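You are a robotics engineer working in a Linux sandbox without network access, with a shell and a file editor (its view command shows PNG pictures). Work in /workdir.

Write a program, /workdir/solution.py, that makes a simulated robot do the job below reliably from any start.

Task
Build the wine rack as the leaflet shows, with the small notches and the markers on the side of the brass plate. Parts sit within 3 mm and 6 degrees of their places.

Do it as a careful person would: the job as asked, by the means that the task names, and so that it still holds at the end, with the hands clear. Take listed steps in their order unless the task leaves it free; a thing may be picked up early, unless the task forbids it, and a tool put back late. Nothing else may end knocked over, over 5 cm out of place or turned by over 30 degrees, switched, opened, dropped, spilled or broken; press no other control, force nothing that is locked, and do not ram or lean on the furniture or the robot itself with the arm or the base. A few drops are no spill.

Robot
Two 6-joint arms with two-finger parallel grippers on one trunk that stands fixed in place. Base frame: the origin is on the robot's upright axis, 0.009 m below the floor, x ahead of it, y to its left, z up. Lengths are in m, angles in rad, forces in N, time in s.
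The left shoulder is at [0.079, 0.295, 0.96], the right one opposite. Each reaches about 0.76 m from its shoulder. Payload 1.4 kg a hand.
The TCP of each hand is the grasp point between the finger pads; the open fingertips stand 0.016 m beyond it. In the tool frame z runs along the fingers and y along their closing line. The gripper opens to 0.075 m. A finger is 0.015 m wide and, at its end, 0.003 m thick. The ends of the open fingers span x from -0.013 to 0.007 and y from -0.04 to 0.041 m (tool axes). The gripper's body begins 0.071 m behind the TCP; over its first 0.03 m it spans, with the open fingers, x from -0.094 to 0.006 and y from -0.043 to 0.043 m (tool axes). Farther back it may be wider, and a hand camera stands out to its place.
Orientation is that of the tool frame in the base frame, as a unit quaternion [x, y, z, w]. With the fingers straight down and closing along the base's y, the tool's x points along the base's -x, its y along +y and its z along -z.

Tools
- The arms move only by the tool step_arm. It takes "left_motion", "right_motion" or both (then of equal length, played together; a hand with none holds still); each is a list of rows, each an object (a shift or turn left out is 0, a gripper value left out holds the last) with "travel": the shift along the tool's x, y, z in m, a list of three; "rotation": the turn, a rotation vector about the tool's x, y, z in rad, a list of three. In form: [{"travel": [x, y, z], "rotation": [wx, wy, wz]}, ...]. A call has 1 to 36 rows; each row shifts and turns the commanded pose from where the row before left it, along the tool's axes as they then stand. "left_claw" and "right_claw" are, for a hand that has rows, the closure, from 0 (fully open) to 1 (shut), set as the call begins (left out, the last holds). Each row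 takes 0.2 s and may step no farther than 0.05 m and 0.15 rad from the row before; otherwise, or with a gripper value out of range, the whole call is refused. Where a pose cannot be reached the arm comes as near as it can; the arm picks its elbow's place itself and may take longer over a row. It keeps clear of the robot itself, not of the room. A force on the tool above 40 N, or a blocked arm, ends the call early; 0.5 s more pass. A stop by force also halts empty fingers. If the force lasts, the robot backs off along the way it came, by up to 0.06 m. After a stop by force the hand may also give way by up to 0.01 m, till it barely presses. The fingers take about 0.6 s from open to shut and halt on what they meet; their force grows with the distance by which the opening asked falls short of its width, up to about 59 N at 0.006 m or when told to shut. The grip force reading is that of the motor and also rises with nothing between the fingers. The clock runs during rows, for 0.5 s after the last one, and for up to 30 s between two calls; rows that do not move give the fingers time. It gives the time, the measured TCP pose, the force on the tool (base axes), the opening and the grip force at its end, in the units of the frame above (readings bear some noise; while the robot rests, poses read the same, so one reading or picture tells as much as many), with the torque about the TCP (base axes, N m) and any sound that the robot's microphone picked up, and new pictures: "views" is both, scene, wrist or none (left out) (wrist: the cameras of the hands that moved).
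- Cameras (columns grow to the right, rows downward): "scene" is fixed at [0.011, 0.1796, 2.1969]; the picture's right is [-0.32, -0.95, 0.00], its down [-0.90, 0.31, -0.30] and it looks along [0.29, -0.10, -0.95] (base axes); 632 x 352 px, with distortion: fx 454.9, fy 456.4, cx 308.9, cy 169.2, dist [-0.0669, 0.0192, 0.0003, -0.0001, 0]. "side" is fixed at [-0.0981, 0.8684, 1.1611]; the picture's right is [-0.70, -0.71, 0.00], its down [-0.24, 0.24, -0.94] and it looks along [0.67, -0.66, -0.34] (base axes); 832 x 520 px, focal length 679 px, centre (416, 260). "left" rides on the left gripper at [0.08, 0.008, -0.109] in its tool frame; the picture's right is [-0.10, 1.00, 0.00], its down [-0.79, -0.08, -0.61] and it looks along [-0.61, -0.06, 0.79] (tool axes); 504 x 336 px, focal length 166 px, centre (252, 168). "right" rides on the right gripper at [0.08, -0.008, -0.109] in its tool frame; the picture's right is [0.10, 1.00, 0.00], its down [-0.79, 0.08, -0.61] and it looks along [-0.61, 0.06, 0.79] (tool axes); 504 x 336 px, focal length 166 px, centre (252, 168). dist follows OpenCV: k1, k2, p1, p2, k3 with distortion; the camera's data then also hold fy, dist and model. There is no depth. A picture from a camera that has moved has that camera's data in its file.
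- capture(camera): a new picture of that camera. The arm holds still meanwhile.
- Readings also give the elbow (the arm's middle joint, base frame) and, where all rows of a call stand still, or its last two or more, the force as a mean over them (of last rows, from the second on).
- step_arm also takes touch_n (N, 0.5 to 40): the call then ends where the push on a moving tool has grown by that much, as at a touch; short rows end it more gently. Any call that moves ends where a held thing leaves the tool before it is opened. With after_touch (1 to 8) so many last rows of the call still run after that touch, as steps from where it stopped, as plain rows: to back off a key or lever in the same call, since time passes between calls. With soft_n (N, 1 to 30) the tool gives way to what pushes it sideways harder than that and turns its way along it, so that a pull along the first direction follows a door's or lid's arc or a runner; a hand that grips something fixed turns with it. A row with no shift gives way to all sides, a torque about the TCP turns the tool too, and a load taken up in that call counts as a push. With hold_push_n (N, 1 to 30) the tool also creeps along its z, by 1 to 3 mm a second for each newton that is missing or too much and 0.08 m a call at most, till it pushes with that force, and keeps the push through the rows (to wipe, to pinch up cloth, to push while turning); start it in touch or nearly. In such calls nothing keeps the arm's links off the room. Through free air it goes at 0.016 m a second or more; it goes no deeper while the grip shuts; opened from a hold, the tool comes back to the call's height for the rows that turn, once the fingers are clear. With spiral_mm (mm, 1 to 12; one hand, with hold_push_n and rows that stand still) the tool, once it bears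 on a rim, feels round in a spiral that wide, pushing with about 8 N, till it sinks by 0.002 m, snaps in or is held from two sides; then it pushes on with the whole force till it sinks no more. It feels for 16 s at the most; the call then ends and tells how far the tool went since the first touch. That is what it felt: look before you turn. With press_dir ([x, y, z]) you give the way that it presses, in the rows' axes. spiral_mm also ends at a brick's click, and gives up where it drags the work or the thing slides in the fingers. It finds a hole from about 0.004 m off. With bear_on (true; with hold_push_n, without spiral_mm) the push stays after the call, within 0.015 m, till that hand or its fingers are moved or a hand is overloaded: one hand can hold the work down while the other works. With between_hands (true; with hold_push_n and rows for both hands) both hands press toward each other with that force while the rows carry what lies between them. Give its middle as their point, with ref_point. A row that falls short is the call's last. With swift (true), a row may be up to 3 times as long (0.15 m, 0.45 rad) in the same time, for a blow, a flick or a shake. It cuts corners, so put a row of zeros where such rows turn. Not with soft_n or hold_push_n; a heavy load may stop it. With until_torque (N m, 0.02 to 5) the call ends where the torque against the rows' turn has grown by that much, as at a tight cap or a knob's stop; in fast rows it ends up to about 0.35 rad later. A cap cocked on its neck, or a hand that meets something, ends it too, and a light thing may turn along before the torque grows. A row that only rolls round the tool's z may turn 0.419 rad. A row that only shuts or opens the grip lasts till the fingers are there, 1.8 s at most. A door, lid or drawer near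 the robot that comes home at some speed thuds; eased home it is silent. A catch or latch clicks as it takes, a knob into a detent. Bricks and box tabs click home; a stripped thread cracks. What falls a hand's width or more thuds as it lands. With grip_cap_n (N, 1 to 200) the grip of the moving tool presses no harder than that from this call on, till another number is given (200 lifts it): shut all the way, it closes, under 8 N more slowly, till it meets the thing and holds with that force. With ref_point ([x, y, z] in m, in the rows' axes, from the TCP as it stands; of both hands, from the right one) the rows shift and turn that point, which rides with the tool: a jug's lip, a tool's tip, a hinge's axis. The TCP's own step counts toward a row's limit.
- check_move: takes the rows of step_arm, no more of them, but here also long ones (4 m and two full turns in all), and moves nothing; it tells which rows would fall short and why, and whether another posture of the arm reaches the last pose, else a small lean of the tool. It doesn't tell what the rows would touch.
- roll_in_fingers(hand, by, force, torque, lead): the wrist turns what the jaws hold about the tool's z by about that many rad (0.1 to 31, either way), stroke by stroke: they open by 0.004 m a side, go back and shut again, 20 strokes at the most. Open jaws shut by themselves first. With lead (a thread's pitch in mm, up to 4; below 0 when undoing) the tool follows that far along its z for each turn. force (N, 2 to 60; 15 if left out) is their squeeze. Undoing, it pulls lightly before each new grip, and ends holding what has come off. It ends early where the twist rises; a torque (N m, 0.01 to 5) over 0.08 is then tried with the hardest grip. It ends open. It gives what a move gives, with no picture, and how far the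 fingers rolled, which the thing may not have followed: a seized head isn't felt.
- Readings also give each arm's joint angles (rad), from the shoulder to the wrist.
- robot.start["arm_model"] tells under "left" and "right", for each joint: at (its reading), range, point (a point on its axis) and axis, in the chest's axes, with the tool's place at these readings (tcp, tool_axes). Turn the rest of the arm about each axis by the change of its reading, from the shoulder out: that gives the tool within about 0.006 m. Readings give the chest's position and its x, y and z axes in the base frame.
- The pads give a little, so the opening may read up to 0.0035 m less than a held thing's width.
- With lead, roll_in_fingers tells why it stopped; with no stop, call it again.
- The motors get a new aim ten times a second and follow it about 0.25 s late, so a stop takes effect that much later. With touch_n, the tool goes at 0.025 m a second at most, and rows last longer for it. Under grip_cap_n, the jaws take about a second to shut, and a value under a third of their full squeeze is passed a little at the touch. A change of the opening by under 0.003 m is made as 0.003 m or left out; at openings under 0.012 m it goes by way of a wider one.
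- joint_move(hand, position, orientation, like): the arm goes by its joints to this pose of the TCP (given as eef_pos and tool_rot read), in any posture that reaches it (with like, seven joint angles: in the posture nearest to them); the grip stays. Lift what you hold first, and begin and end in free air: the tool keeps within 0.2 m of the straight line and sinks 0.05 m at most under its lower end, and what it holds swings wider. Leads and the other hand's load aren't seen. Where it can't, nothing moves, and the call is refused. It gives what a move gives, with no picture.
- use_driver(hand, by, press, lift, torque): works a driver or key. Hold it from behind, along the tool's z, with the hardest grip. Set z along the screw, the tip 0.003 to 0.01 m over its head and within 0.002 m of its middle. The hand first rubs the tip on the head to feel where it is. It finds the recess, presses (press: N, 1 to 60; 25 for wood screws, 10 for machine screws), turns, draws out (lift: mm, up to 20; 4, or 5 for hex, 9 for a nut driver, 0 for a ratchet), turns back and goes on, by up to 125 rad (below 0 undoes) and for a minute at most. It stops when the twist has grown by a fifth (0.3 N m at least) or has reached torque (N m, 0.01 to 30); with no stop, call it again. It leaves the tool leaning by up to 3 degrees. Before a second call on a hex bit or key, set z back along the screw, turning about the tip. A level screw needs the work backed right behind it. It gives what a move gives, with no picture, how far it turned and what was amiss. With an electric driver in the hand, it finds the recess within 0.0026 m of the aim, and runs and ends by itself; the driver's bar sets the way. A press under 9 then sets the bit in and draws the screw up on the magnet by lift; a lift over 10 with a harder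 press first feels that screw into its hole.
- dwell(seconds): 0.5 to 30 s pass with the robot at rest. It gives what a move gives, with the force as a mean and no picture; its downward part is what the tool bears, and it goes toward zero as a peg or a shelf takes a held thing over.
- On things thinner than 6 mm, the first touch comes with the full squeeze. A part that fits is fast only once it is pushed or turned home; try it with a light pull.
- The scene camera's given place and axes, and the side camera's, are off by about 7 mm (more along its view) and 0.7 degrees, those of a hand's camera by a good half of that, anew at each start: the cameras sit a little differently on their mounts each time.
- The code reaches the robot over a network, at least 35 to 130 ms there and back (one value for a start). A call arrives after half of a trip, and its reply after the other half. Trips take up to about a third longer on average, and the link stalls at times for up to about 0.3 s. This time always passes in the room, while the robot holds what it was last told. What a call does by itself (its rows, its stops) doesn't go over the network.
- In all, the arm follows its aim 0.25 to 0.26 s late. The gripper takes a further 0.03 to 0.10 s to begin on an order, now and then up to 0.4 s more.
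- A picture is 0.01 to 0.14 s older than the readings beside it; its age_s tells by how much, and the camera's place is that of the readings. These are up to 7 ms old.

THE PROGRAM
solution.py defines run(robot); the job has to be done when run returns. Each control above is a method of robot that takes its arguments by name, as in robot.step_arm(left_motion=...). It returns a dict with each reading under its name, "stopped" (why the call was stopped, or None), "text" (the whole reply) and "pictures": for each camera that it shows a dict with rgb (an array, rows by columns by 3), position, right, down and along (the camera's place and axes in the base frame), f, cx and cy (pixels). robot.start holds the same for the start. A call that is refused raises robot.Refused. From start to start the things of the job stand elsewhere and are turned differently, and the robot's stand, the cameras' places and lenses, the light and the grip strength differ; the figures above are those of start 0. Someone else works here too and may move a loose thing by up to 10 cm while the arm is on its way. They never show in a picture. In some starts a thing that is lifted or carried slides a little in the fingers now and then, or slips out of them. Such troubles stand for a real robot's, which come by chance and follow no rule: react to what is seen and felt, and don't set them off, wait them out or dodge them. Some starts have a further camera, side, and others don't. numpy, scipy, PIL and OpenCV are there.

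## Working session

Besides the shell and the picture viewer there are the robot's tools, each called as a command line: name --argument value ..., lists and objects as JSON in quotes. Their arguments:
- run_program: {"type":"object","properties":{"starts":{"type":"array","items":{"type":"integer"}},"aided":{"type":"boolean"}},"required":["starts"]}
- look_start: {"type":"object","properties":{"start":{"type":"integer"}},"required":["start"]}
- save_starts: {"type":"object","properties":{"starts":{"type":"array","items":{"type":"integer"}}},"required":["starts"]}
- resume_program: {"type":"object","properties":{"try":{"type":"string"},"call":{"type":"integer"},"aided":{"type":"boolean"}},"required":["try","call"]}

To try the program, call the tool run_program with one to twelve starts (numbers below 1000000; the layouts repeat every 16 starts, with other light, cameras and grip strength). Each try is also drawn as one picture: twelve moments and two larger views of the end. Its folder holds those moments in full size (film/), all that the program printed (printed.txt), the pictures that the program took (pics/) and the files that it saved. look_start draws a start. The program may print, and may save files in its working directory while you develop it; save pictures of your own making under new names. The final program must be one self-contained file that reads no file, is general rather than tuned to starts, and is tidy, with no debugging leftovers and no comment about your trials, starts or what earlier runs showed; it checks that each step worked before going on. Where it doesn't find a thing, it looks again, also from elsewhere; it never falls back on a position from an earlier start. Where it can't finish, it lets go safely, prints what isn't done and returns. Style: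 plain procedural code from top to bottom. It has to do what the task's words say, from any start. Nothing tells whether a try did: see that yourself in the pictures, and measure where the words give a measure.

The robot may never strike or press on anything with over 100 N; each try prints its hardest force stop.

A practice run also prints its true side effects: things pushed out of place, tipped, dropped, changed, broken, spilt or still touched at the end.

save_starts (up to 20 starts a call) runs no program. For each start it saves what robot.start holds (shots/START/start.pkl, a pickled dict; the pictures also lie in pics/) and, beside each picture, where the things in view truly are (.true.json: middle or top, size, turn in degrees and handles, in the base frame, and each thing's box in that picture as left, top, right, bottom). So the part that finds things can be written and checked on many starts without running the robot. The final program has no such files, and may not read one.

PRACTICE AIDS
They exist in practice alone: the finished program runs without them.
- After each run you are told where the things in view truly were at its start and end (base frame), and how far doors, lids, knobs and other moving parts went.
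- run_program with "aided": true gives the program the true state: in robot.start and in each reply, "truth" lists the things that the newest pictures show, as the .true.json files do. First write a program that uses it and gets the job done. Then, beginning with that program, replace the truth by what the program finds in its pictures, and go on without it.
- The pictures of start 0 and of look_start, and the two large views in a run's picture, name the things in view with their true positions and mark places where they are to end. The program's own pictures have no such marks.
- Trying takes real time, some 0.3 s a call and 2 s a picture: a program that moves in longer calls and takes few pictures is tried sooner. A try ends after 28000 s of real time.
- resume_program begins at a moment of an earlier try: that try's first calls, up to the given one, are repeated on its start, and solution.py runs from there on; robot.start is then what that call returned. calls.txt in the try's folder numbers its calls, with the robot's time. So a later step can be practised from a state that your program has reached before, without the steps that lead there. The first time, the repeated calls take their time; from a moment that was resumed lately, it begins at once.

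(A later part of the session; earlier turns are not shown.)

View /workdir/runs/018_start29/film.png

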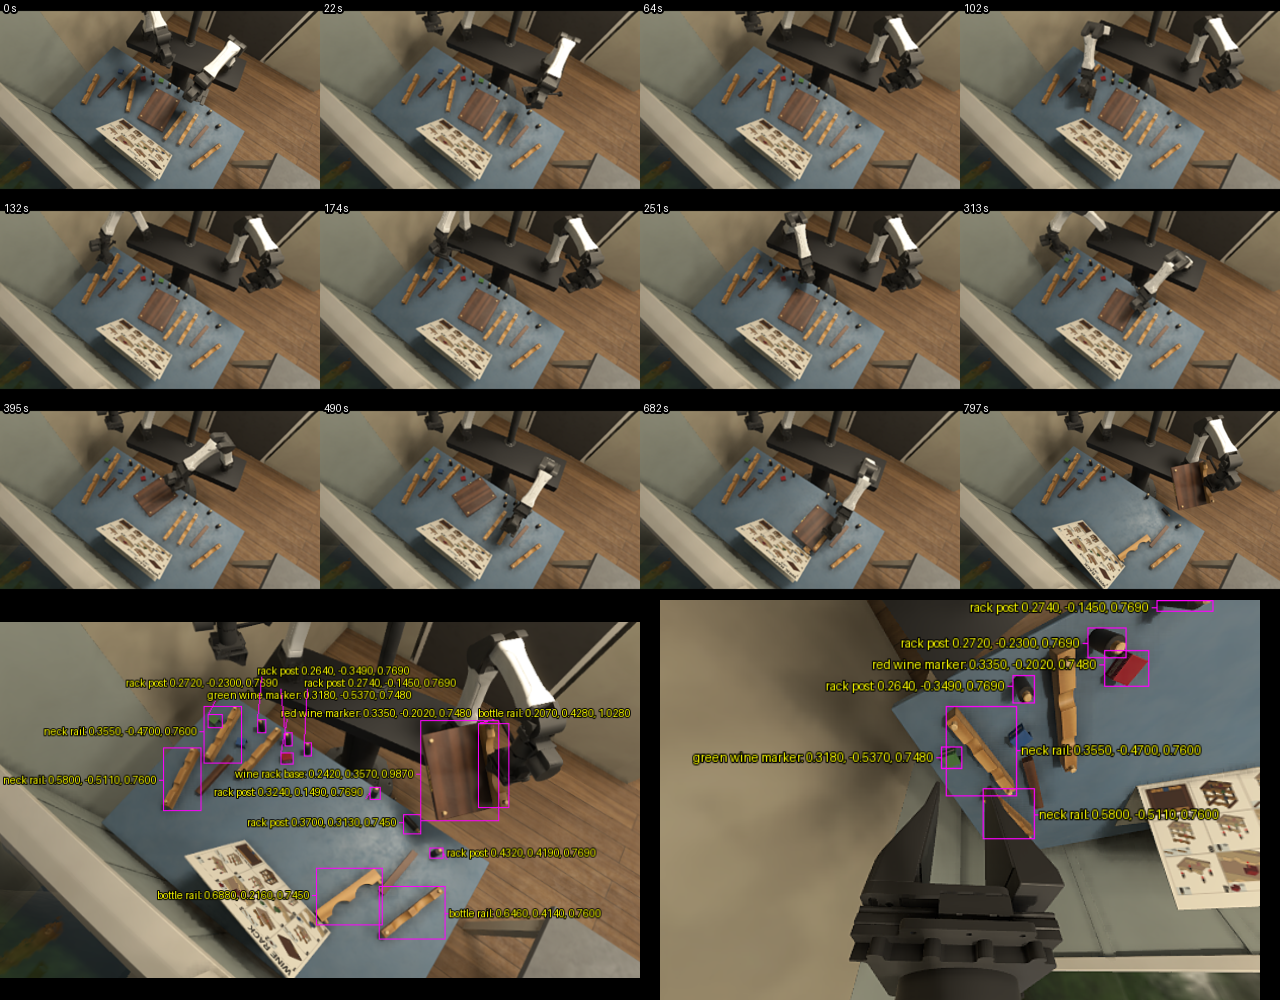

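```bash
cd /workdir && ls && wc -l src/*.py && cat cfg.json && cat src/a_core.py src/b_shapes.py
```

```text
ba0.pkl
ba0.py
ba1.py
ba12.pkl
ba15.pkl
ba5.pkl
build.py
cfg.json
cnt.sh
dev
dry.sh
ed.py
ev.sh
exp_id.py
exp_survey.py
g1.py
km.py
km2.py
lay.py
lib.py
mont.py
old
pics
runs
seg.sh
sh.py
shots
solution.py
src
st.py
start0
t1.py
t2.py
t_bar.py
t_bias.py
t_col.py
t_dry.py
t_end.py
t_geo.py
t_id.py
t_id2.py
t_id3.py
t_j.py
t_s2.py
t_site.py
t_slip.py
t_survey.py
v
  156 src/a_core.py
  137 src/b_shapes.py
  161 src/c_estimate.py
  327 src/d_vision.py
  212 src/e_find.py
  348 src/f_plan.py
  162 src/g_move.py
  247 src/h_act.py
  215 src/i_run.py
   59 src/z_debug.py
 2024 total
{"turns":55}
"""Builds the wine rack.

The program finds the parts by fitting their outlines to the pictures, and learns the errors of
the arms from the same fits. It slides the base to where both arms reach every peg, then mounts
the parts in the leaflet's order, looking before and after each grasp and each insertion.
Poses are 4 x 4 matrices; small motions are six numbers, a shift and then a rotation vector.
"""
from types import SimpleNamespace as Bag

import cv2
import numpy as np
from numpy.linalg import inv, norm
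from scipy.linalg import block_diag
from scipy.spatial.transform import Rotation

world = Bag()

# ---------------------------------------------------------------- poses

X, Y, Z = np.eye(3)


def unit(v):
    return v / (norm(v, axis=-1, keepdims=True) + 1e-12)


def pose(shift=(0, 0, 0), rotation=(0, 0, 0)):
    shift, rotation = np.broadcast_arrays(np.asarray(shift, float), np.asarray(rotation, float))
    result = np.zeros(shift.shape[:-1] + (4, 4))
    matrices = Rotation.from_rotvec(rotation.reshape(-1, 3).copy()).as_matrix()
    result[..., :3, :3] = matrices.reshape(shift.shape + (3,))
    result[..., :3, 3] = shift
    result[..., 3, 3] = 1
    return result


def turn(axis, angle):
    """Poses turned about the axis with that number."""
    i, j = (axis + 1) % 3, (axis + 2) % 3
    result = np.zeros(np.shape(angle) + (4, 4))
    result[..., axis, axis] = result[..., 3, 3] = 1
    result[..., i, i] = result[..., j, j] = np.cos(angle)
    result[..., j, i] = np.sin(angle)
    result[..., i, j] = -result[..., j, i]
    return result


def from_six(six):
    return pose(six[..., :3], six[..., 3:])


def to_six(frame):
    return np.concatenate([frame[..., :3, 3], Rotation.from_matrix(frame[..., :3, :3]).as_rotvec()], -1)


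def carry(frame, points):
    """Points of a frame, or of many frames, in the outer axes."""
    return points @ np.swapaxes(frame[..., :3, :3], -1, -2) + frame[..., None, :3, 3]


def raised(frame, height):
    return pose(np.multiply.outer(height, Z)) @ frame


def heading(frame):
    return np.arctan2(frame[..., 1, 0], frame[..., 0, 0])


def blend(first, last, shares):
    return first @ from_six(np.outer(shares, to_six(inv(first) @ last)))


def adjoint(frame):
    """Turns a small motion in a frame's own axes into one about the outer origin."""
    result = np.kron(np.eye(2), frame[:3, :3])
    result[:3, 3:] = np.cross(frame[:3, 3], frame[:3, :3].T).T
    return result


def lattice(*axes):
    return np.stack(np.meshgrid(*axes, indexing='ij'), -1).reshape(-1, len(axes)).astype(float)


# ---------------------------------------------------------------- the arms' kinematics

LINKS = pose([[0, 0, 0], [.02, 0, 0], [0, 0, .264], [.245, 0, .06], [0, 0, -.074], [0, 0, 0]])
AXES = (2, 1, 1, 1, 0, 2)
TOOL = pose([-.044, 0, -.1663], np.pi * Y)
LOWEST = np.array([-2.5, -1.5, -1.28, -3.08, -1.5, -2.03])
HIGHEST = np.array([2.5, 2., 1.45, -.06, 1.5, 2.03])
MASSES = ((1, 1.47, (0, 0, .13)), (2, .98, (.12, 0, .055)), (3, .47, (.05, 0, -.06)),
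          (4, .4, (0, 0, -.003)), (5, .7, (-.003, 0, -.08)))
FRICTION_BAND = np.array([.006, .018, .014, .009, .011, .009])
TREMOR = np.array([.0185, .054, -.042, .034, .038, -.036])
STIFFNESS = np.array([80, 80, 80, 10, 10, 10.])
FULL_OPENING = .075


def chain(root, angles):
    """The frames of the six links and of the tool."""
    frames = [root]
    for joint, axis in enumerate(AXES):
        frames.append(frames[-1] @ LINKS[joint] @ turn(axis, angles[..., joint]))
    return frames[1:] + [frames[-1] @ TOOL]


def jacobian(frames, point):
    axes = np.array([frame[:3, axis] for frame, axis in zip(frames, AXES)])
    levers = point - np.array([frame[:3, 3] for frame in frames[:6]])
    return np.vstack([np.cross(axes, levers).T, axes.T])


def angles_for(root, tool):
    """Joint angles for tool poses, and by how much the arm stays short of full stretch."""
    wrist = inv(root) @ tool @ inv(TOOL)
    swing = np.arctan2(wrist[..., 1, 3], wrist[..., 0, 3])
    wrist = turn(2, -swing) @ wrist
    pitch = np.arctan2(wrist[..., 0, 2], wrist[..., 2, 2])
    bend = -np.arcsin(np.clip(wrist[..., 1, 2], -1, 1))
    roll = np.arctan2(wrist[..., 1, 0], wrist[..., 1, 1])
    out = wrist[..., 0, 3] - LINKS[1, 0, 3] - LINKS[4, 2, 3] * np.sin(pitch)
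    up = wrist[..., 2, 3] - LINKS[4, 2, 3] * np.cos(pitch)
    upper, fore, span = norm(LINKS[2, :3, 3]), norm(LINKS[3, :3, 3]), np.hypot(out, up)
    fold = np.arccos(np.clip((span ** 2 - upper ** 2 - fore ** 2) / (2 * upper * fore), -1, 1))
    shoulder = np.arctan2(out, up) - np.arctan2(fore * np.sin(fold), upper + fore * np.cos(fold))
    elbow = fold - np.arctan2(LINKS[3, 0, 3], LINKS[3, 2, 3])
    return np.stack([swing, shoulder, elbow, pitch - shoulder - elbow, bend, roll], -1), upper + fore - span


def weight_torques(angles):
    frames = chain(np.eye(4), angles)
    torques = np.zeros(6)
    for link, mass, middle in MASSES:
        torques[:link + 1] -= 9.8 * mass * jacobian(frames, carry(frames[link], np.array(middle))[0])[2, :link + 1]
    return torques


def motor_angles(arm, reply):
    """The motors' angles that agree best with the joint, tool and elbow readings."""
    read = np.array(reply[arm.name + '_joint angles'])[[0, 1, 3, 4, 5, 6]]
    angles = (read - np.pi / 2 * np.array([0, 0, 1, 1, 1, 0])) * [-arm.side, 1, 1, 1, arm.side, arm.side]
    frames = chain(arm.shoulder, angles)
    tip, elbow = frames[6][:3, 3], frames[2][:3, 3]
    twist = Rotation.from_quat(reply[arm.name + '_tool_rot']) * Rotation.from_matrix(frames[6][:3, :3].T)
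    slopes = np.vstack([np.eye(6), jacobian(frames, tip), jacobian(frames, elbow)[:3] * [1, 1, 0, 0, 0, 0]])
    gaps = np.r_[np.zeros(6), reply[arm.name + '_eef_pos'] - tip, twist.as_rotvec(), reply[arm.name + '_elbow'] - elbow]
    noise = np.repeat([6e-4, 6e-4, 1.5e-4, 1e-3, 2e-4], 3)
    return angles + np.linalg.lstsq(slopes / noise[:, None], gaps / noise, rcond=None)[0]


def posture(arm, bearing, reach, height, tilt, bend=0, roll=0):
    """Joint angles for a tool pose given about the shoulder, in degrees, mirrored for the right arm."""
    bearing, bend, roll = arm.side * np.radians([bearing, bend, roll])
    tool = (turn(2, bearing) @ pose([reach, 0, height]) @ turn(1, -np.radians(tilt))
            @ turn(0, bend) @ turn(2, roll) @ turn(1, np.pi))
    return angles_for(np.eye(4), tool)[0]


# ---------------------------------------------------------------- shapes of the things and of the robot

OTHER, TABLE, OAK, DOWEL, WALNUT, BLACK, RED, GREEN, BLUE, PAPER = range(10)
MARKERS = {'red marker': RED, 'green marker': GREEN, 'blue marker': BLUE}
RAILS = {'neck rail': (.0167, .012), 'bottle rail': (.04, .02)}
PEG_X, PEG_Y, PEG_RADIUS, PEG_HEIGHT = .108, .08, .006, .014
BASE_HEIGHT, RAIL_HEIGHT, POST_HEIGHT, BAR_HEIGHT, MARKER_HEIGHT, MARKER_ROOF = .022, .04, .058, .02, .029, .003
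EDGE_STEP = .003
CORNERS = lattice((-1, 1), (-1, 1), (0,))
BOX_FACES = np.vstack([np.eye(3), -np.eye(3)])


def new_shape():
    """Convex solids hide things, edges and tubes are matched to pictures, blocks are kept clear of."""
    return Bag(solids=[], edges=[], tubes=[], blocks=[])


def add_edge(shape, start, end, face, other_face, colour, step):
    count = max(1, round(norm(end - start) / step))
    for share in (np.arange(count) + .5) / count:
        shape.edges.append(np.r_[start + share * (end - start), (end - start) / count, face, other_face, colour])


def add_prism(shape, profile, half_width, colour, step=EDGE_STEP):
    """A body with a flat foot, from its anticlockwise profile in x and z."""
    points = np.insert(np.array(profile, float), 1, 0, axis=1)
    following = np.roll(points, -1, 0)
    faces = np.cross(Y, unit(following - points))
    for start, end, face, last_face in zip(points, following, faces, np.roll(faces, 1, 0)):
        for side in (-Y, Y):
            add_edge(shape, start + half_width * side, end + half_width * side, face, side, colour, step)
        if face @ last_face < .85:
            add_edge(shape, start - half_width * Y, start + half_width * Y, face, last_face, colour, step)
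        if face[2] > .01:
            limits = np.array([start[0], -end[0], half_width, half_width, 0, face @ start])
            shape.solids.append((np.array([X, -X, Y, -Y, -Z, face]), limits, colour))


def add_beam(shape, length, width, height, colour, top=()):
    foot = .0009
    add_prism(shape, [(-length / 2, foot), (length / 2, foot), (length / 2, height), *top, (-length / 2, height)],
              width / 2, colour)
    shape.blocks.append((pose(height / 2 * Z), (length / 2, width / 2, height / 2, 0)))


def add_tube(shape, foot, height, radius, chamfer, colour):
    count = 16 if chamfer else 24
    out = turn(2, np.arange(count) * 2 * np.pi / count)[:, :3, 0]
    up, slope, rim = np.tile(Z, (count, 1)), unit(out + Z), foot + (height - chamfer) * Z
    rings = [(foot, radius, out, -up), (rim, radius, out, slope if chamfer else up)]
    if chamfer:
        rings.append((foot + height * Z, radius - chamfer, slope, up))
    for middle, size, face, other_face in rings:
        along = np.cross(Z, out) * 2 * np.pi * size / count
        shape.edges += list(np.c_[middle + size * out, along, face, other_face, np.full(count, colour)])
    limits = np.r_[out @ foot + radius * np.cos(np.pi / count), slope @ rim + radius / 2 ** .5, foot[2] + height, -foot[2]]
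    shape.solids.append((np.vstack([out, slope, Z, -Z]), limits, colour))
    for level in np.arange(EDGE_STEP / 2, height - chamfer, EDGE_STEP):
        shape.tubes.append(np.r_[foot + level * Z, radius, colour])
    shape.blocks.append((pose(foot + height / 2 * Z), (0, 0, height / 2, radius)))


def make_shape(kind):
    shape, pegs = new_shape(), []
    if kind == 'base':
        add_beam(shape, .2587, .1987, BASE_HEIGHT - .0006, WALNUT)
        pegs = CORNERS * [PEG_X, PEG_Y, 0] + BASE_HEIGHT * Z
    elif kind in RAILS:
        radius, depth = RAILS[kind]
        arc = np.linspace(1, -1, 11) * np.arccos(1 - depth / radius)
        notches = [(middle + radius * np.sin(angle), RAIL_HEIGHT - depth + radius * (1 - np.cos(angle)))
                   for middle in (.046, -.046) for angle in arc]
        add_beam(shape, .24, .024, RAIL_HEIGHT, OAK, notches)
        pegs = lattice((-PEG_X, PEG_X), (0,), (RAIL_HEIGHT,))
    elif kind == 'post':
        add_tube(shape, 0 * Z, POST_HEIGHT, .0119, 0, BLACK)
        pegs = [POST_HEIGHT * Z]
    elif kind == 'top bar':
        add_beam(shape, .184, .024, BAR_HEIGHT, WALNUT)
    elif kind in MARKERS:
        add_beam(shape, .0356, .0305, MARKER_HEIGHT, MARKERS[kind])
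        shape.edges = [edge for edge in shape.edges if edge[2] > .001 or edge[4] == 0]
        walls = [(.0152, -.0122, 0), (-.0122, .0152, 0), (.0152, .0152, MARKER_ROOF - MARKER_HEIGHT)]
        shape.solids = [(BOX_FACES, np.array([.0178, left, MARKER_HEIGHT, .0178, right, foot]), MARKERS[kind])
                        for left, right, foot in walls]
    else:
        add_prism(shape, [(-.077, .003), (.077, .26), (.074, .265)], .206, PAPER, .015)
        shape.blocks = [(pose(.133 * Z, .535 * Y), (.003, .21, .156, 0)), (pose(), (.09, .21, .003, 0))]
    for peg in pegs:
        add_tube(shape, peg, PEG_HEIGHT, PEG_RADIUS, .0013, DOWEL)
    shape.edges, shape.tubes = np.array(shape.edges), np.reshape(shape.tubes, (-1, 5))
    shape.low, shape.high = shape.edges[:, :3].min(0) * [1, 1, 0], shape.edges[:, :3].max(0)
    shape.middle, shape.colour = (shape.low + shape.high) / 2, shape.solids[0][2]
    points = world.random.uniform(shape.low, shape.high, (400, 3))
    within = [(points @ faces.T < limits).all(1) for faces, limits, colour in shape.solids if colour == shape.colour]
    shape.inside = points[np.any(within, 0)][:60]
    if kind == 'leaflet':
        shape.inside = shape.middle + .94 * (shape.edges[::3, :3] - shape.middle)
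    shape.balls = np.vstack([shape.edges[::4, :4] * [1, 1, 1, 0], shape.tubes[4:-4:4, :4]])
    return shape


def strut(start, end, radius, count):
    return np.c_[np.linspace(start, end, count), np.broadcast_to(radius, count)]


FINGER = [np.vstack([strut((.003, .0015, .0145), (.0015, .005, -.012), np.linspace(.002, .005, 5), 5),
                     strut((-.008, .0015, .0145), (-.03, .005, -.012), np.linspace(.002, .005, 5), 5),
                     strut((-.001, .008, -.023), (-.005, .0115, -.05), np.linspace(.008, .012, 3), 3),
                     strut((-.04, .008, -.023), (-.058, .0115, -.05), np.linspace(.008, .012, 3), 3),
                     strut((-.01, .004, -.005), (-.03, .0115, -.05), np.linspace(.004, .012, 4), 4)]),
          strut((-.005, .0115, -.062), (-.083, .0115, -.064), .013, 4)]
HAND = [lattice(np.linspace(-.08, -.006, 4), np.linspace(-.033, .033, 4), (-.076,), (.016,)),
        strut((-.044, 0, -.11), (-.044, 0, -.19), .033, 3),
        np.vstack([strut((0, 0, -.125), (.06, 0, -.125), .008, 4), (.089, 0, -.121, .024)])]
LIMBS = [(1, strut((0, 0, 0), (0, 0, .264), .05, 4)), (2, strut((.03, 0, .055), (.245, 0, .06), .04, 5)),
         (3, strut((.065, 0, -.074), (.03, 0, -.02), .04, 2))]
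SHELF = Bag(blocks=[(pose([0, 0, .778]), (.165, .45, .1, 0))])
TRUNK = [strut((-.02, -.08, 1.52), (-.02, .08, 1.52), .11, 3), strut((-.05, 0, .87), (-.05, 0, 1.5), .05, 5),
         lattice((-.155, 0, .1, .155), np.linspace(-.44, .44, 9), (.8, .866), (.012,))]


def hand_balls(opening):
    """Balls, as centre and radius in the tool's axes, for each convex piece of the hand."""
    return [(piece + [0, opening / 2, 0, 0]) * [1, side, 1, 1] for side in (1, -1) for piece in FINGER] + HAND


def carry_balls(frame, balls):
    centres = carry(frame, balls[:, :3])
    return np.concatenate([centres, np.broadcast_to(balls[:, 3:], centres.shape[:-1] + (1,))], -1)


def arm_balls(frames, opening):
    return ([carry_balls(frames[link], piece) for link, piece in LIMBS]
            + [carry_balls(frames[6], piece) for piece in hand_balls(opening)])
```

```bash
cd /workdir && cat src/h_act.py
```

```text
# ---------------------------------------------------------------- handling parts

def reach_for(arm, thing, grip, width):
    """Lowers the open fingers round a thing, looking on the way, and shuts them. Tells whether they hold it."""
    planned = where(thing) @ grip
    set_opening(arm, approach_opening(width))
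    if not travel_to(arm, raised(planned, HOVER)):
        return False
    for height, tolerance in ((.03, .005), (0, .0025)):
        look(arm.name)
        thing.misses += thing.amiss
        tool = where(thing) @ grip
        if doubtful_things() or miss(arm, planned, tool) > .012 or not settle_at(arm, raised(tool, height), tolerance):
            break
    else:
        set_opening(arm, 0)
        debug('grip', tag(thing), arm.opening)  #D
        if -.004 < arm.opening - width < .002:
            return True
        set_opening(arm, approach_opening(max(width, arm.opening)))
        thing.misses = 2
    ease(arm, raised(planned, HOVER))
    return False


def pick_up(move):
    arm, part = move.arm, move.part
    if not reach_for(arm, part, move.grip, move.width):
        return False
    attach(part, arm)
    world.covariance[part.span, part.span] += in_own_axes(part, where(arm), [.0005, .004, .0005, .03, .005, .03])
    constrain(part, where(arm) @ inv(move.grip), where(arm), [1, .0003, 1, .005, 1, .005])
    part.slot = None
    withdraw(arm, HOVER)
    return still_holds(arm)


def still_holds(arm):
    """Looks whether the part is in the fingers, and where."""
    part = held_by(arm)
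    if arm.opening < .008:
        attach(part, world.table)
        part.found, part.misses = False, 2
        debug('DROPPED', tag(part))  #D
        return False
    look(arm.name)
    return not part.amiss


def aim(move, height):
    """The tool pose that holds the part this high over its goal."""
    return raised(where(move.onto) @ move.goal, height) @ inv(move.part.local)


def height_over_goal(move):
    ends = np.outer((-.9, .9), X) * move.part.shape.high
    return (carry(where(move.part), ends) - carry(where(move.onto) @ move.goal, ends))[:, 2].max()


def let_go(arm, onto):
    step([arm], [np.tile(arm.angles - arm.sag, (2, 1))])
    part = held_by(arm)
    attach(part, onto)
    loosen(part, .3)
    set_opening(arm, approach_opening(arm.opening))


def withdraw(arm, height):
    """Lifts the hand straight up, by as much of the height as the arm reaches."""
    tools = raised(where(arm), np.linspace(0, height, 13))
    ease(arm, tools[np.cumprod(np.isfinite(strain(arm, tools[1:], .3)[1])).sum()], .007)


def set_down(move):
    arm, part = move.arm, move.part
    if not (travel_to(arm, aim(move, HOVER)) and (still_holds(arm) or part.found)):
        return False
    if not settle_at(arm, aim(move, .008), .005) or not press(arm, aim(move, -.002), 2):
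        return False
    debug('down', 1000 * height_over_goal(move))  #D
    let_go(arm, world.table)
    constrain(part, where(world.table) @ move.goal, pose(where(part)[:3, 3]), [1, 1, .0002, .002, .002, 1])
    withdraw(arm, HOVER)
    look(arm.name)
    return not part.amiss


def line_up(arm, tool, tolerance):
    """Holds the part a little higher, where a nod of the shoulder alone brings the tool to this pose."""
    angles = angles_for(arm.parent.local, tool)[0]
    nod = np.eye(6)[1] / norm((tool - arm.shoulder)[:2, 3])

    def is_close(leeway):
        arc = chain(arm.parent.local, true_angles(arm) + np.outer(np.arange(.001, .012, .0003), nod))[6]
        return miss(arm, tool, arc).min() < leeway * tolerance

    return settle(arm, chain(arm.parent.local, angles - .0065 * nod)[6], is_close)


def nod_down(move, height):
    """Lowers the part by the shoulder alone, while friction keeps the other joints exactly as they are."""
    arm = move.arm
    reach = norm((where(arm) - arm.shoulder)[:2, 3])
    for surplus in (.02, .033, .046):
        if height_over_goal(move) < height + .002:
            break
        nod = (height_over_goal(move) - height) / reach + surplus + (arm.angles - arm.command - arm.sag)[1]
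        if not step([arm], [arm.command + np.outer(np.linspace(.4, 1, 4), np.eye(6)[1] * nod)]):
            return False
    return True


def engage(move):
    """Starts the held part onto its pegs or its rail, and tells whether it sank."""
    arm, lead = move.arm, lead_of(move.part.kind)
    for attempt in range(7):
        offset = turn(2, 2.4 * attempt)[:3, 0] * (.0018 if attempt > 1 else 0)
        if not (line_up(arm, aim(move, lead), .004) and still_holds(arm)
                and line_up(arm, pose(offset) @ aim(move, lead - .0007), .001)):
            return False
        debug('above', 1000 * to_six(inv(where(move.onto) @ move.goal) @ where(move.part)))  #D
        if not nod_down(move, lead - .004):
            return False
        debug('nodded', 1000 * to_six(inv(where(move.onto) @ move.goal) @ where(move.part)))  #D
        for force in (3, 7):
            if not press(arm, aim(move, lead - .01), force):
                return False
            debug('pressed', force, 1000 * to_six(inv(where(move.onto) @ move.goal) @ where(move.part)))  #D
            if height_over_goal(move) < lead - .005:
                return True
        debug('BLOCKED', attempt)  #D
        withdraw(arm, .008)
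    return False


def push_home(move):
    for force in (6, 10, 15, 20):
        if not (press(move.arm, aim(move, -.001), force) and still_holds(move.arm)):
            return False
        debug('pressed', force, 1000 * to_six(inv(where(move.onto) @ move.goal) @ where(move.part)))  #D
        if height_over_goal(move) < .0012 + force / 20000:
            return True
    return False


def centre_on_rail(move):
    """Nothing guides a marker along its rail, so it is lined up once more just before it seats."""
    arm = move.arm
    if not (line_up(arm, aim(move, 0), .004) and still_holds(arm) and line_up(arm, aim(move, 0), .0009)):
        return False
    debug('above', 1000 * to_six(inv(where(move.onto) @ move.goal) @ where(move.part)))  #D
    nodded = nod_down(move, -.003)
    debug('nodded', 1000 * to_six(inv(where(move.onto) @ move.goal) @ where(move.part)))  #D
    return nodded and (height_over_goal(move) < .002 or push_home(move))


def mount(move):
    arm, part, lift = move.arm, move.part, lead_of(move.part.kind) + .025
    if not (travel_to(arm, aim(move, lift)) and still_holds(arm)):
        return False
    if not (engage(move) and (centre_on_rail(move) if part.kind in MARKERS else push_home(move))):
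        withdraw(arm, lift)
        return False
    let_go(arm, world.base)
    part.slot = move.slot
    slide = .01 if part.kind in MARKERS else .0004
    constrain(part, where(world.base) @ move.goal, where(part), [slide, .0004, .0003, .004, .004, .004])
    withdraw(arm, HOVER)
    look(arm.name)
    debug('MOUNTED', tag(part), 1000 * to_six(inv(move.goal) @ part.local), part.match)  #D
    part.misses += part.amiss
    return not part.amiss


def carry_out(move):
    debug('MOVE', tag(move.part), move.arm.name, 'slot' if move.slot else 'table', move.cost, (where(move.onto) @ move.goal)[:3, 3])  #D
    park(other_arm(move.arm))
    if not (pick_up(move) and (mount(move) if move.slot else set_down(move))):
        debug('FAILED', tag(move.part))  #D
        move.part.failures += 1


def put_aside(arm):
    """Sets a part that could not be mounted on the table, as it is held."""
    part = held_by(arm)
    debug('ASIDE', tag(part))  #D
    if still_holds(arm) or part.found:
        places = free_places(part, nearest_rest(part), 600)
        tools = raised(places, .004) @ inv(part.local)
        costs = tool_costs(arm, tools, approach_opening(arm.opening), obstacles(part, [rack_bulk()]), HOVER)
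        if not np.isfinite(costs).any():
            raise RuntimeError(f'there is no place to set a {part.kind} down')
        set_down(Bag(arm=arm, part=part, onto=world.table, goal=inv(where(world.table)) @ places[costs.argmin()]))


def rake_in(part):
    """Draws a part that lies too far off for a grasp toward the robot. Tells whether there was a way to."""
    plan = plan_raking(part)
    if not plan:
        return False
    arm, tool, pull = plan
    debug('RAKE', tag(part), arm.name, tool[:3, 2:].T.ravel(), pull[:3, 3])  #D
    grip = inv(where(part)) @ tool
    park(other_arm(arm))
    set_opening(arm, 0)
    if travel_to(arm, raised(tool, HOVER)):
        look(arm.name)
        if not part.amiss and miss(arm, tool, where(part) @ grip) < .008:
            tool = where(part) @ grip
            if settle_at(arm, raised(tool, .003), .003) and press(arm, raised(tool, -.006), 0):
                ease(arm, pull @ raised(tool, -.006), .008)
            withdraw(arm, HOVER)
            part.found, part.misses = False, 2
    part.failures += .5
    return True


def slide_base(path):
    """Draws the base along a path by two of its pegs, as far as the hands can follow."""
    holds = plan_slide(path, obstacles())
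    count = min(hold.steps for hold in holds) if holds else 0
    debug('SLIDE', holds and [(hold.peg, int(hold.steps), round(hold.cost)) for hold in holds])  #D
    if count < 3:
        return False
    if all(reach_for(arm, world.base, hold.local, 2 * PEG_RADIUS) for arm, hold in zip(world.arms, holds)):
        grips = [inv(where(world.base)) @ where(arm) for arm in world.arms]
        frames = slide_path(where(world.base), path[count - 1], 29)
        paths = [np.array([command_for(arm, angles) for angles in angles_for(arm.parent.local, frames @ grip)[0]])
                 for arm, grip in zip(world.arms, grips)]
        if step(world.arms, [shaken(path) for path in paths]):
            debug('lag', [np.round(1000 * (arm.angles - arm.command)) for arm in world.arms])  #D
            step(world.arms, [shaken(np.linspace(arm.command, 2 * arm.command - arm.angles, 6)) for arm in world.arms])
        for arm in world.arms:
            ease(arm, where(arm))
        before = np.array([(where(world.base) @ grip)[:3, 3] for grip in grips]) * [1, 1, 0]
        after = np.array([where(arm)[:3, 3] for arm in world.arms]) * [1, 1, 0]
        swing = np.arctan2(*(after[1] - after[0])[1::-1]) - np.arctan2(*(before[1] - before[0])[1::-1])
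        assume(world.base, world.table, pose(after.mean(0), swing * Z) @ pose(-before.mean(0)) @ where(world.base), 1)
    for arm in world.arms:
        if arm.opening < .02:
            set_opening(arm, approach_opening(arm.opening))
            withdraw(arm, HOVER)
            look(arm.name)
    debug('slid', to_six(inv(world.site) @ where(world.base)))  #D
    return True
```

```bash
cd /workdir && cat src/i_run.py src/g_move.py
```

```text
# ---------------------------------------------------------------- the job

LOOKOUTS = [(30, .3, .03, 20, 0, 0), (5, .42, .05, 35, 0, 15), (0, .3, 0, 5, -10, -60), (-35, .4, .03, 30, 0, 0),
            (-50, .29, 0, 5, 15, 50)]


def look_round():
    """Finds the things, and turns the base's axes so that the brass plate is on their -y side."""
    for arm in world.arms:
        park(arm)
    shots = [photograph('scene')]
    for arm in world.arms:
        for lookout in LOOKOUTS:
            travel(arm, posture(arm, *lookout))
            shots.append(photograph(arm.name))
        park(arm)
    study(shots)
    for thing in world.things:
        thing.misses = 0 if thing.found else 2
    if not (world.base.found or seek(world.base)):
        raise RuntimeError('the base was not found')
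    votes = sum(brass_votes(view) for view in up_to_date([view for reply, view in shots]))
    for side in (-1, 1, -1, 1):
        if abs(votes) < 30:
            votes += sum(brass_votes(view) for view in look_at(plate_spots(side).mean(0), [], .001))
    debug('brass', votes)  #D
    if votes < 0:
        assume(world.base, world.table, where(world.base) @ turn(2, np.pi), .3)


def look_at(spot, earlier, size):
    """Views a spot from close by and from a new side. Gives the view in a list, which is empty if there is none."""
    options = []
    for arm in world.arms:
        angles = world.random.uniform([-1.3, -.3, -.8, -1.9, -.7, -1.6], [1.3, 1.1, .9, -.25, .7, 1.6], (4000, 6))
        cameras = chain(arm.parent.local, angles)[6] @ world.cameras[arm.name].local
        eyes, local = cameras[:, :3, 3], carry(inv(cameras), spot[None])[:, 0]
        costs = 12 * abs(norm(local, axis=1) - .17 - size) + 4 * norm(unit(local) - unit(Z - .35 * Y), axis=1)
        for view in earlier:
            costs += 2 * np.exp(-4 * norm(unit(eyes - spot) - unit(view.frame[:3, 3] - spot), axis=1) ** 2)
        best = np.argsort(costs + 9 * (table_margin(eyes) < -.08))[:60]
        for index in best[route_gaps(arm, angles[best]) > .035]:
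            ray = spot - eyes[index]
            if cast(found_things(), eyes[index], ray[None])[0][0] > 1 - size / norm(ray):
                options.append((costs[index], arm, angles[index]))
    for cost, arm, angles in sorted(options, key=lambda option: option[0])[:3]:
        if park(other_arm(arm)) and travel(arm, angles):
            return [look(arm.name)]
    return []


def least_seen_spot(views, near):
    spots = table_spots(.03, .01) + .012 * Z
    seen = sum(np.minimum(visible_pixels(view, spots, Z), 20) for view in up_to_date(views))
    return spots[(seen + 60 * norm(spots - near, axis=1) + 10 * world.random.random(len(spots))).argmin()]


def middle_of(thing):
    return carry(where(thing), thing.shape.middle)[0]


def seek(thing):
    """Looks again for a thing that did not show where it was expected, from above and from close by."""
    debug('SEEK', tag(thing), thing.found)  #D
    before, last_seen, size, views = where(thing), middle_of(thing), norm(thing.shape.high) / 2 + .015, []
    for attempt in range(2 if thing.found else 0):
        views += look_at(last_seen, views, size)
        if thing.shown > 10 and not thing.amiss:
            thing.misses = 0
            return True
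    thing.found, thing.slot = False, None
    for arm in world.arms:
        park(arm)
    views.append(look('scene'))
    spots = len(views[1:]) * [last_seen]
    for attempt in range(9):
        if detect(thing, views, fallen=True) and sum(norm(spot - middle_of(thing)) < .04 for spot in spots) > 1:
            break
        spots.append(middle_of(thing) if thing.found else least_seen_spot(views, last_seen))
        thing.found = False
        views += look_at(spots[-1], views, size)
    if thing is world.base and thing.found and where(thing)[:3, 0] @ before[:3, 0] < 0:
        assume(thing, world.table, where(thing) @ turn(2, np.pi), .5)
    thing.misses = 0
    debug('SOUGHT', tag(thing), thing.found, to_six(where(thing)))  #D
    return thing.found


def doubtful_things():
    """The things that views have failed to show, other than those that carry the rack."""
    return [thing for thing in world.things if thing.misses > 1 and not is_built_over(thing)]


def is_built_over(thing):
    done = max([part.slot.step for part in world.parts if part.slot], default=0)
    return thing.slot and done > thing.slot.step + (thing.kind in MARKERS)


def reject_misplaced():
    """Counts a mounted part as loose again if the views show it off its place."""
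    for part in world.parts:
        if part.slot and not is_built_over(part):
            if norm((part.local - part.slot.local)[:3, 3]) > min(.0016 + .0002 * part.failures, .0026):
                debug('MISPLACED', tag(part), 1000 * (part.local - part.slot.local)[:3, 3])  #D
                part.slot, part.failures = None, part.failures + 1


def loose_parts():
    return [part for part in world.parts if part.found and not part.slot]


def vacant_slots(kind=None):
    return [slot for slot in world.slots
            if kind in (None, slot.kind) and not any(part.slot is slot for part in world.parts)]


def clear_away(parts):
    """Moves the first of these parts that can be moved to a free place."""
    for part in parts:
        slots = vacant_slots(part.kind)
        move = plan_move(part, slots[-4:], rack_before(slots[-1], world.site), must_rest=True)
        if move:
            carry_out(move)
            return True
    return False


def is_in_the_way(part, margin):
    """Whether the base would push a part, or the growing rack would shut it off."""
    if clearance(carry_balls(where(part), part.shape.balls), world.reserved) < margin:
        return True
    return picking_cost(part, blocks_of(fixtures() + [rack_bulk(part.kind)])) > 2 + picking_cost(part, blocks_of(fixtures()))


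def picking_cost(part, blocks):
    return holds_at(part, where(part)[None], blocks)[0].min()


def bring_base():
    """Does the next thing toward having the base at its site. Tells whether it is there."""
    path = slide_path(where(world.base), world.site, 12)
    world.reserved = blocks_of([(world.base.shape, frame) for frame in path])
    if norm(to_six(inv(world.site) @ where(world.base)) * np.repeat([1, .15], 3)) < .025 or world.base.failures > 4:
        return True
    margin = .02 + .005 * world.base.failures
    if not clear_away([part for part in loose_parts() if part.failures < 4 and is_in_the_way(part, margin)]):
        slide_base(path)
        world.base.failures += 1
    return False


def mount_next():
    """Does the next thing toward filling a slot of the current step, the farthest first."""
    world.site = where(world.base)
    world.reserved = blocks_of([(world.base.shape, world.site)])
    slots = [slot for slot in vacant_slots() if slot.step == vacant_slots()[0].step]
    slot = max(slots, key=lambda slot: (world.site @ slot.local)[0, 3])
    parts = [part for part in loose_parts() if part.kind == slot.kind]
    for direct in (True, False):
        moves = [plan_move(part, [slot], obstacles(part), direct=direct) for part in parts]
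        moves = [move for move in moves if move and (move.cost < 5 or not direct)]
        if moves:
            carry_out(min(moves, key=lambda move: move.cost + move.part.failures))
            return
    if not (any(make_way_to(part) for part in parts)
            or any(seek(part) for part in world.parts if part.kind == slot.kind and not part.found)):
        raise RuntimeError(f'no {slot.kind} can be brought to the rack')


def make_way_to(part):
    """Clears away a neighbour that keeps the hand from a part, or draws the part nearer."""
    if picking_cost(part, obstacles(part)) < 3:
        return False
    if np.isinf(picking_cost(part, blocks_of(fixtures() + [rack_bulk()]))) and rake_in(part):
        return True
    others = [other for other in loose_parts() if other is not part and norm(middle_of(other) - middle_of(part)) < .2]
    others.sort(key=lambda other: norm(middle_of(other) - middle_of(part))
                - min(picking_cost(part, blocks_of(fixtures() + [(other.shape, where(other))])), 9))
    world.reserved = blocks_of([(world.base.shape, world.site), (Bag(blocks=[(pose(), (0, 0, .1, .15))]), pose(middle_of(part)))])
    return clear_away(others) or rake_in(part)


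def build(robot):
    if not DBG.resumed:  #D
        set_up(robot)
        look_round()
        world.site = choose_site()
    for action in range(DBG.turns):
        debug_save()  #D
        reject_misplaced()
        holders = [arm for arm in world.arms if held_by(arm)]
        if holders:
            put_aside(holders[0])
        elif doubtful_things():
            seek(doubtful_things()[0])
        elif not world.placed:
            world.placed = bring_base()
        elif vacant_slots():
            mount_next()
        else:
            break


def run(robot):
    robot = debug_start(robot)  #D
    try:
        build(robot)
    except RuntimeError as trouble:
        print('Stopped:', trouble)
    debug_save()  #D
    for arm in world.arms:
        park(arm)
    print('Not mounted: ' + ', '.join(slot.kind for slot in vacant_slots()) if vacant_slots() else 'The rack is built.')


# ---------------------------------------------------------------- moving the arms

PARKED = (40, .19, .07, 10)


def rows_of(path):
    tools = chain(np.eye(4), path)[6]
    rows = inv(tools[..., :-1, :, :]) @ tools[..., 1:, :, :]
    return to_six(rows.reshape(-1, 4, 4)).reshape(rows.shape[:-2] + (6,))


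def row_sizes(path):
    """Each row's share of the longest that is allowed."""
    rows = rows_of(path)
    return np.maximum(norm(rows[..., :3], axis=-1) / .05, norm(rows[..., 3:], axis=-1) / .15)


def step(arms, paths, **options):
    """Takes arms through sets of motor angles, one row to a set, and tells whether they went all the way."""
    paths = np.array([np.vstack([arm.command, np.clip(path, LOWEST, HIGHEST)]) for arm, path in zip(arms, paths)])
    while row_sizes(paths).max() > .98:
        long = np.flatnonzero(row_sizes(paths).max(0) > .98)
        paths = np.insert(paths, long + 1, (paths[:, long] + paths[:, long + 1]) / 2, axis=1)
    for first in range(0, paths.shape[1] - 1, 36):
        for arm, path in zip(arms, paths[:, first:first + 37]):
            arm.command = path[-1]
            options[arm.name + '_motion'] = [{'travel': row[:3], 'rotation': row[3:]} for row in rows_of(path).tolist()]
        reply = world.robot.step_arm(**options)
        take_readings(reply)
        if reply['stopped'] or 'out of reach' in reply['text']:
            debug('STOPPED', reply['stopped'], [line for line in reply['text'].split('\n') if 'reach' in line])  #D
            for arm in arms:
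                arm.command, arm.astray = arm.angles, not reply['stopped']
            return False
    return True


def take_over(arm):
    """Makes the measured pose the commanded one, after the two have parted by an unknown amount."""
    reply = world.robot.dwell(seconds=.5)
    try:
        take_readings(world.robot.joint_move(hand=arm.name, position=reply[arm.name + '_eef_pos'],
                                             orientation=reply[arm.name + '_tool_rot'],
                                             like=reply[arm.name + '_joint angles']))
    except world.robot.Refused:
        debug('EXC', traceback.format_exc()[-300:])  #D
        return
    arm.command, arm.astray = motor_angles(arm, reply), False


def set_opening(arm, opening):
    if abs(opening - arm.opening) > .003:
        step([arm], [np.tile(arm.command, (4, 1))], **{arm.name + '_claw': 1 - min(opening / FULL_OPENING, 1)})


def command_for(arm, angles):
    return angles - angle_errors(arm, angles - arm.local[0]) - arm.sag


def travel(arm, goal):
    """Moves through free air to these joint angles."""
    if arm.astray:
        take_over(arm)
    route = plan_route(arm, goal)
    if route is None:
        debug('NO ROUTE', arm.name, goal)  #D
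        return False
    arm.sag = .4 * arm.sag
    stops = [arm.command] + [command_for(arm, angles) for angles in route[1:]]
    path = np.vstack([np.linspace(first, last, 60) for first, last in zip(stops, stops[1:])])
    rows = np.cumsum(row_sizes(path) / .45)
    shares = np.linspace(0, 1, int(rows[-1]) + 3)[1:]
    shares -= .06 * np.sin(2 * np.pi * shares)
    path = path[1 + np.searchsorted(rows, shares * rows[-1] - 1e-9)]
    speeds = np.diff(np.vstack([arm.command, path]), axis=0)
    leads = FRICTION_BAND * np.tanh(speeds / .005) + speeds * np.repeat([0, .6], 3)
    if not step([arm], [np.vstack([path + leads, path[-1]])]):
        return False
    if row_sizes(np.array([arm.command, arm.angles]))[0] > .7:
        debug('ASTRAY', arm.angles - arm.command)  #D
        arm.command, arm.astray = arm.angles, True
        return False
    return True


def travel_to(arm, tool):
    angles, cost = strain(arm, tool, .2)
    return np.isfinite(cost) and travel(arm, angles)


def park(arm):
    goal = posture(arm, *PARKED)
    return abs(true_angles(arm) - goal).max() < .1 or travel(arm, goal)


def shaken(path):
    """A path with a tremor that dies away at its end, which keeps the joints from sticking."""
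    sizes = np.r_[np.full(len(path), .85), np.linspace(1, .42, 6), 0] * (-1) ** np.arange(len(path) + 7)[::-1]
    tremor = TREMOR * (1 + .04 * abs(weight_torques(path[-1])))
    return np.vstack([path, np.tile(path[-1], (7, 1))]) + np.outer(sizes, tremor)


def straight_path(arm, tool, spacing):
    first, last = chain(arm.shoulder, np.array([arm.command, command_for(arm, angles_for(arm.parent.local, tool)[0])]))[6]
    count = int(norm(to_six(inv(first) @ last) * np.repeat([1, .1], 3)) / spacing) + 2
    return angles_for(arm.shoulder, blend(first, last, np.linspace(0, 1, count)[1:]))[0]


def ease(arm, tool, spacing=.005):
    return step([arm], [shaken(straight_path(arm, tool, spacing))])


def miss(arm, tool, reached):
    """How far apart two tool poses have the fingertips, or the ends of the held part's foot."""
    part = held_by(arm)
    points = carry(part.local, np.outer((-.9, .9), X) * part.shape.high) if part else .016 * Z[None]
    return norm((carry(tool, points) - carry(reached, points)) * [1, 1, .4], axis=-1).max(-1)


def settle(arm, tool, is_close):
    """Brings the hand to a pose in free air, learning by how much the arm trails its command."""
    for attempt in range(12):
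        if is_close(1 + attempt / 10):
            break
        if not ease(arm, tool) or miss(arm, tool, where(arm)) > max(.015 - .005 * attempt, .007):
            arm.sag = np.zeros(6)
            debug('HINDERED', attempt, miss(arm, tool, where(arm)))  #D
            return False
        debug('   settle', round(1000 * miss(arm, tool, where(arm)), 1), np.round(1000 * (arm.angles - arm.command - arm.sag)), np.round(1000 * arm.sag))  #D
        arm.sag = np.clip(arm.sag + (arm.angles - arm.command - arm.sag) * max(1 / (1.8 + attempt), .25), -.035, .035)
    return True


def settle_at(arm, tool, tolerance):
    return settle(arm, tool, lambda leeway: miss(arm, tool, where(arm)) < leeway * tolerance)


def press(arm, tool, force):
    """Goes toward a pose and bears down with about that force, by leading each soft joint by its share."""
    frames = link_frames(arm)
    lead = -force * jacobian(frames, frames[6][:3, 3])[2] / STIFFNESS
    goal = command_for(arm, angles_for(arm.parent.local, tool)[0]) + lead
    return step([arm], [shaken(np.linspace(arm.command, goal, 7)[1:])])


def photograph(name):
    reply = world.robot.dwell(seconds=.5)
    take_readings(reply)
    return reply, make_view(name, world.robot.capture(camera=name)['pictures'][name])


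def look(name):
    view = photograph(name)[1]
    debug_before(view)  #D
    observe(view)
    debug_after(view)  #D
    for thing in found_things():
        if thing.shown > 10 and not is_arm(thing.parent):
            thing.misses = thing.amiss * (thing.misses + (2 if thing.shown > 25 and thing.match + thing.tinted < .5 else .6))
    return view
```

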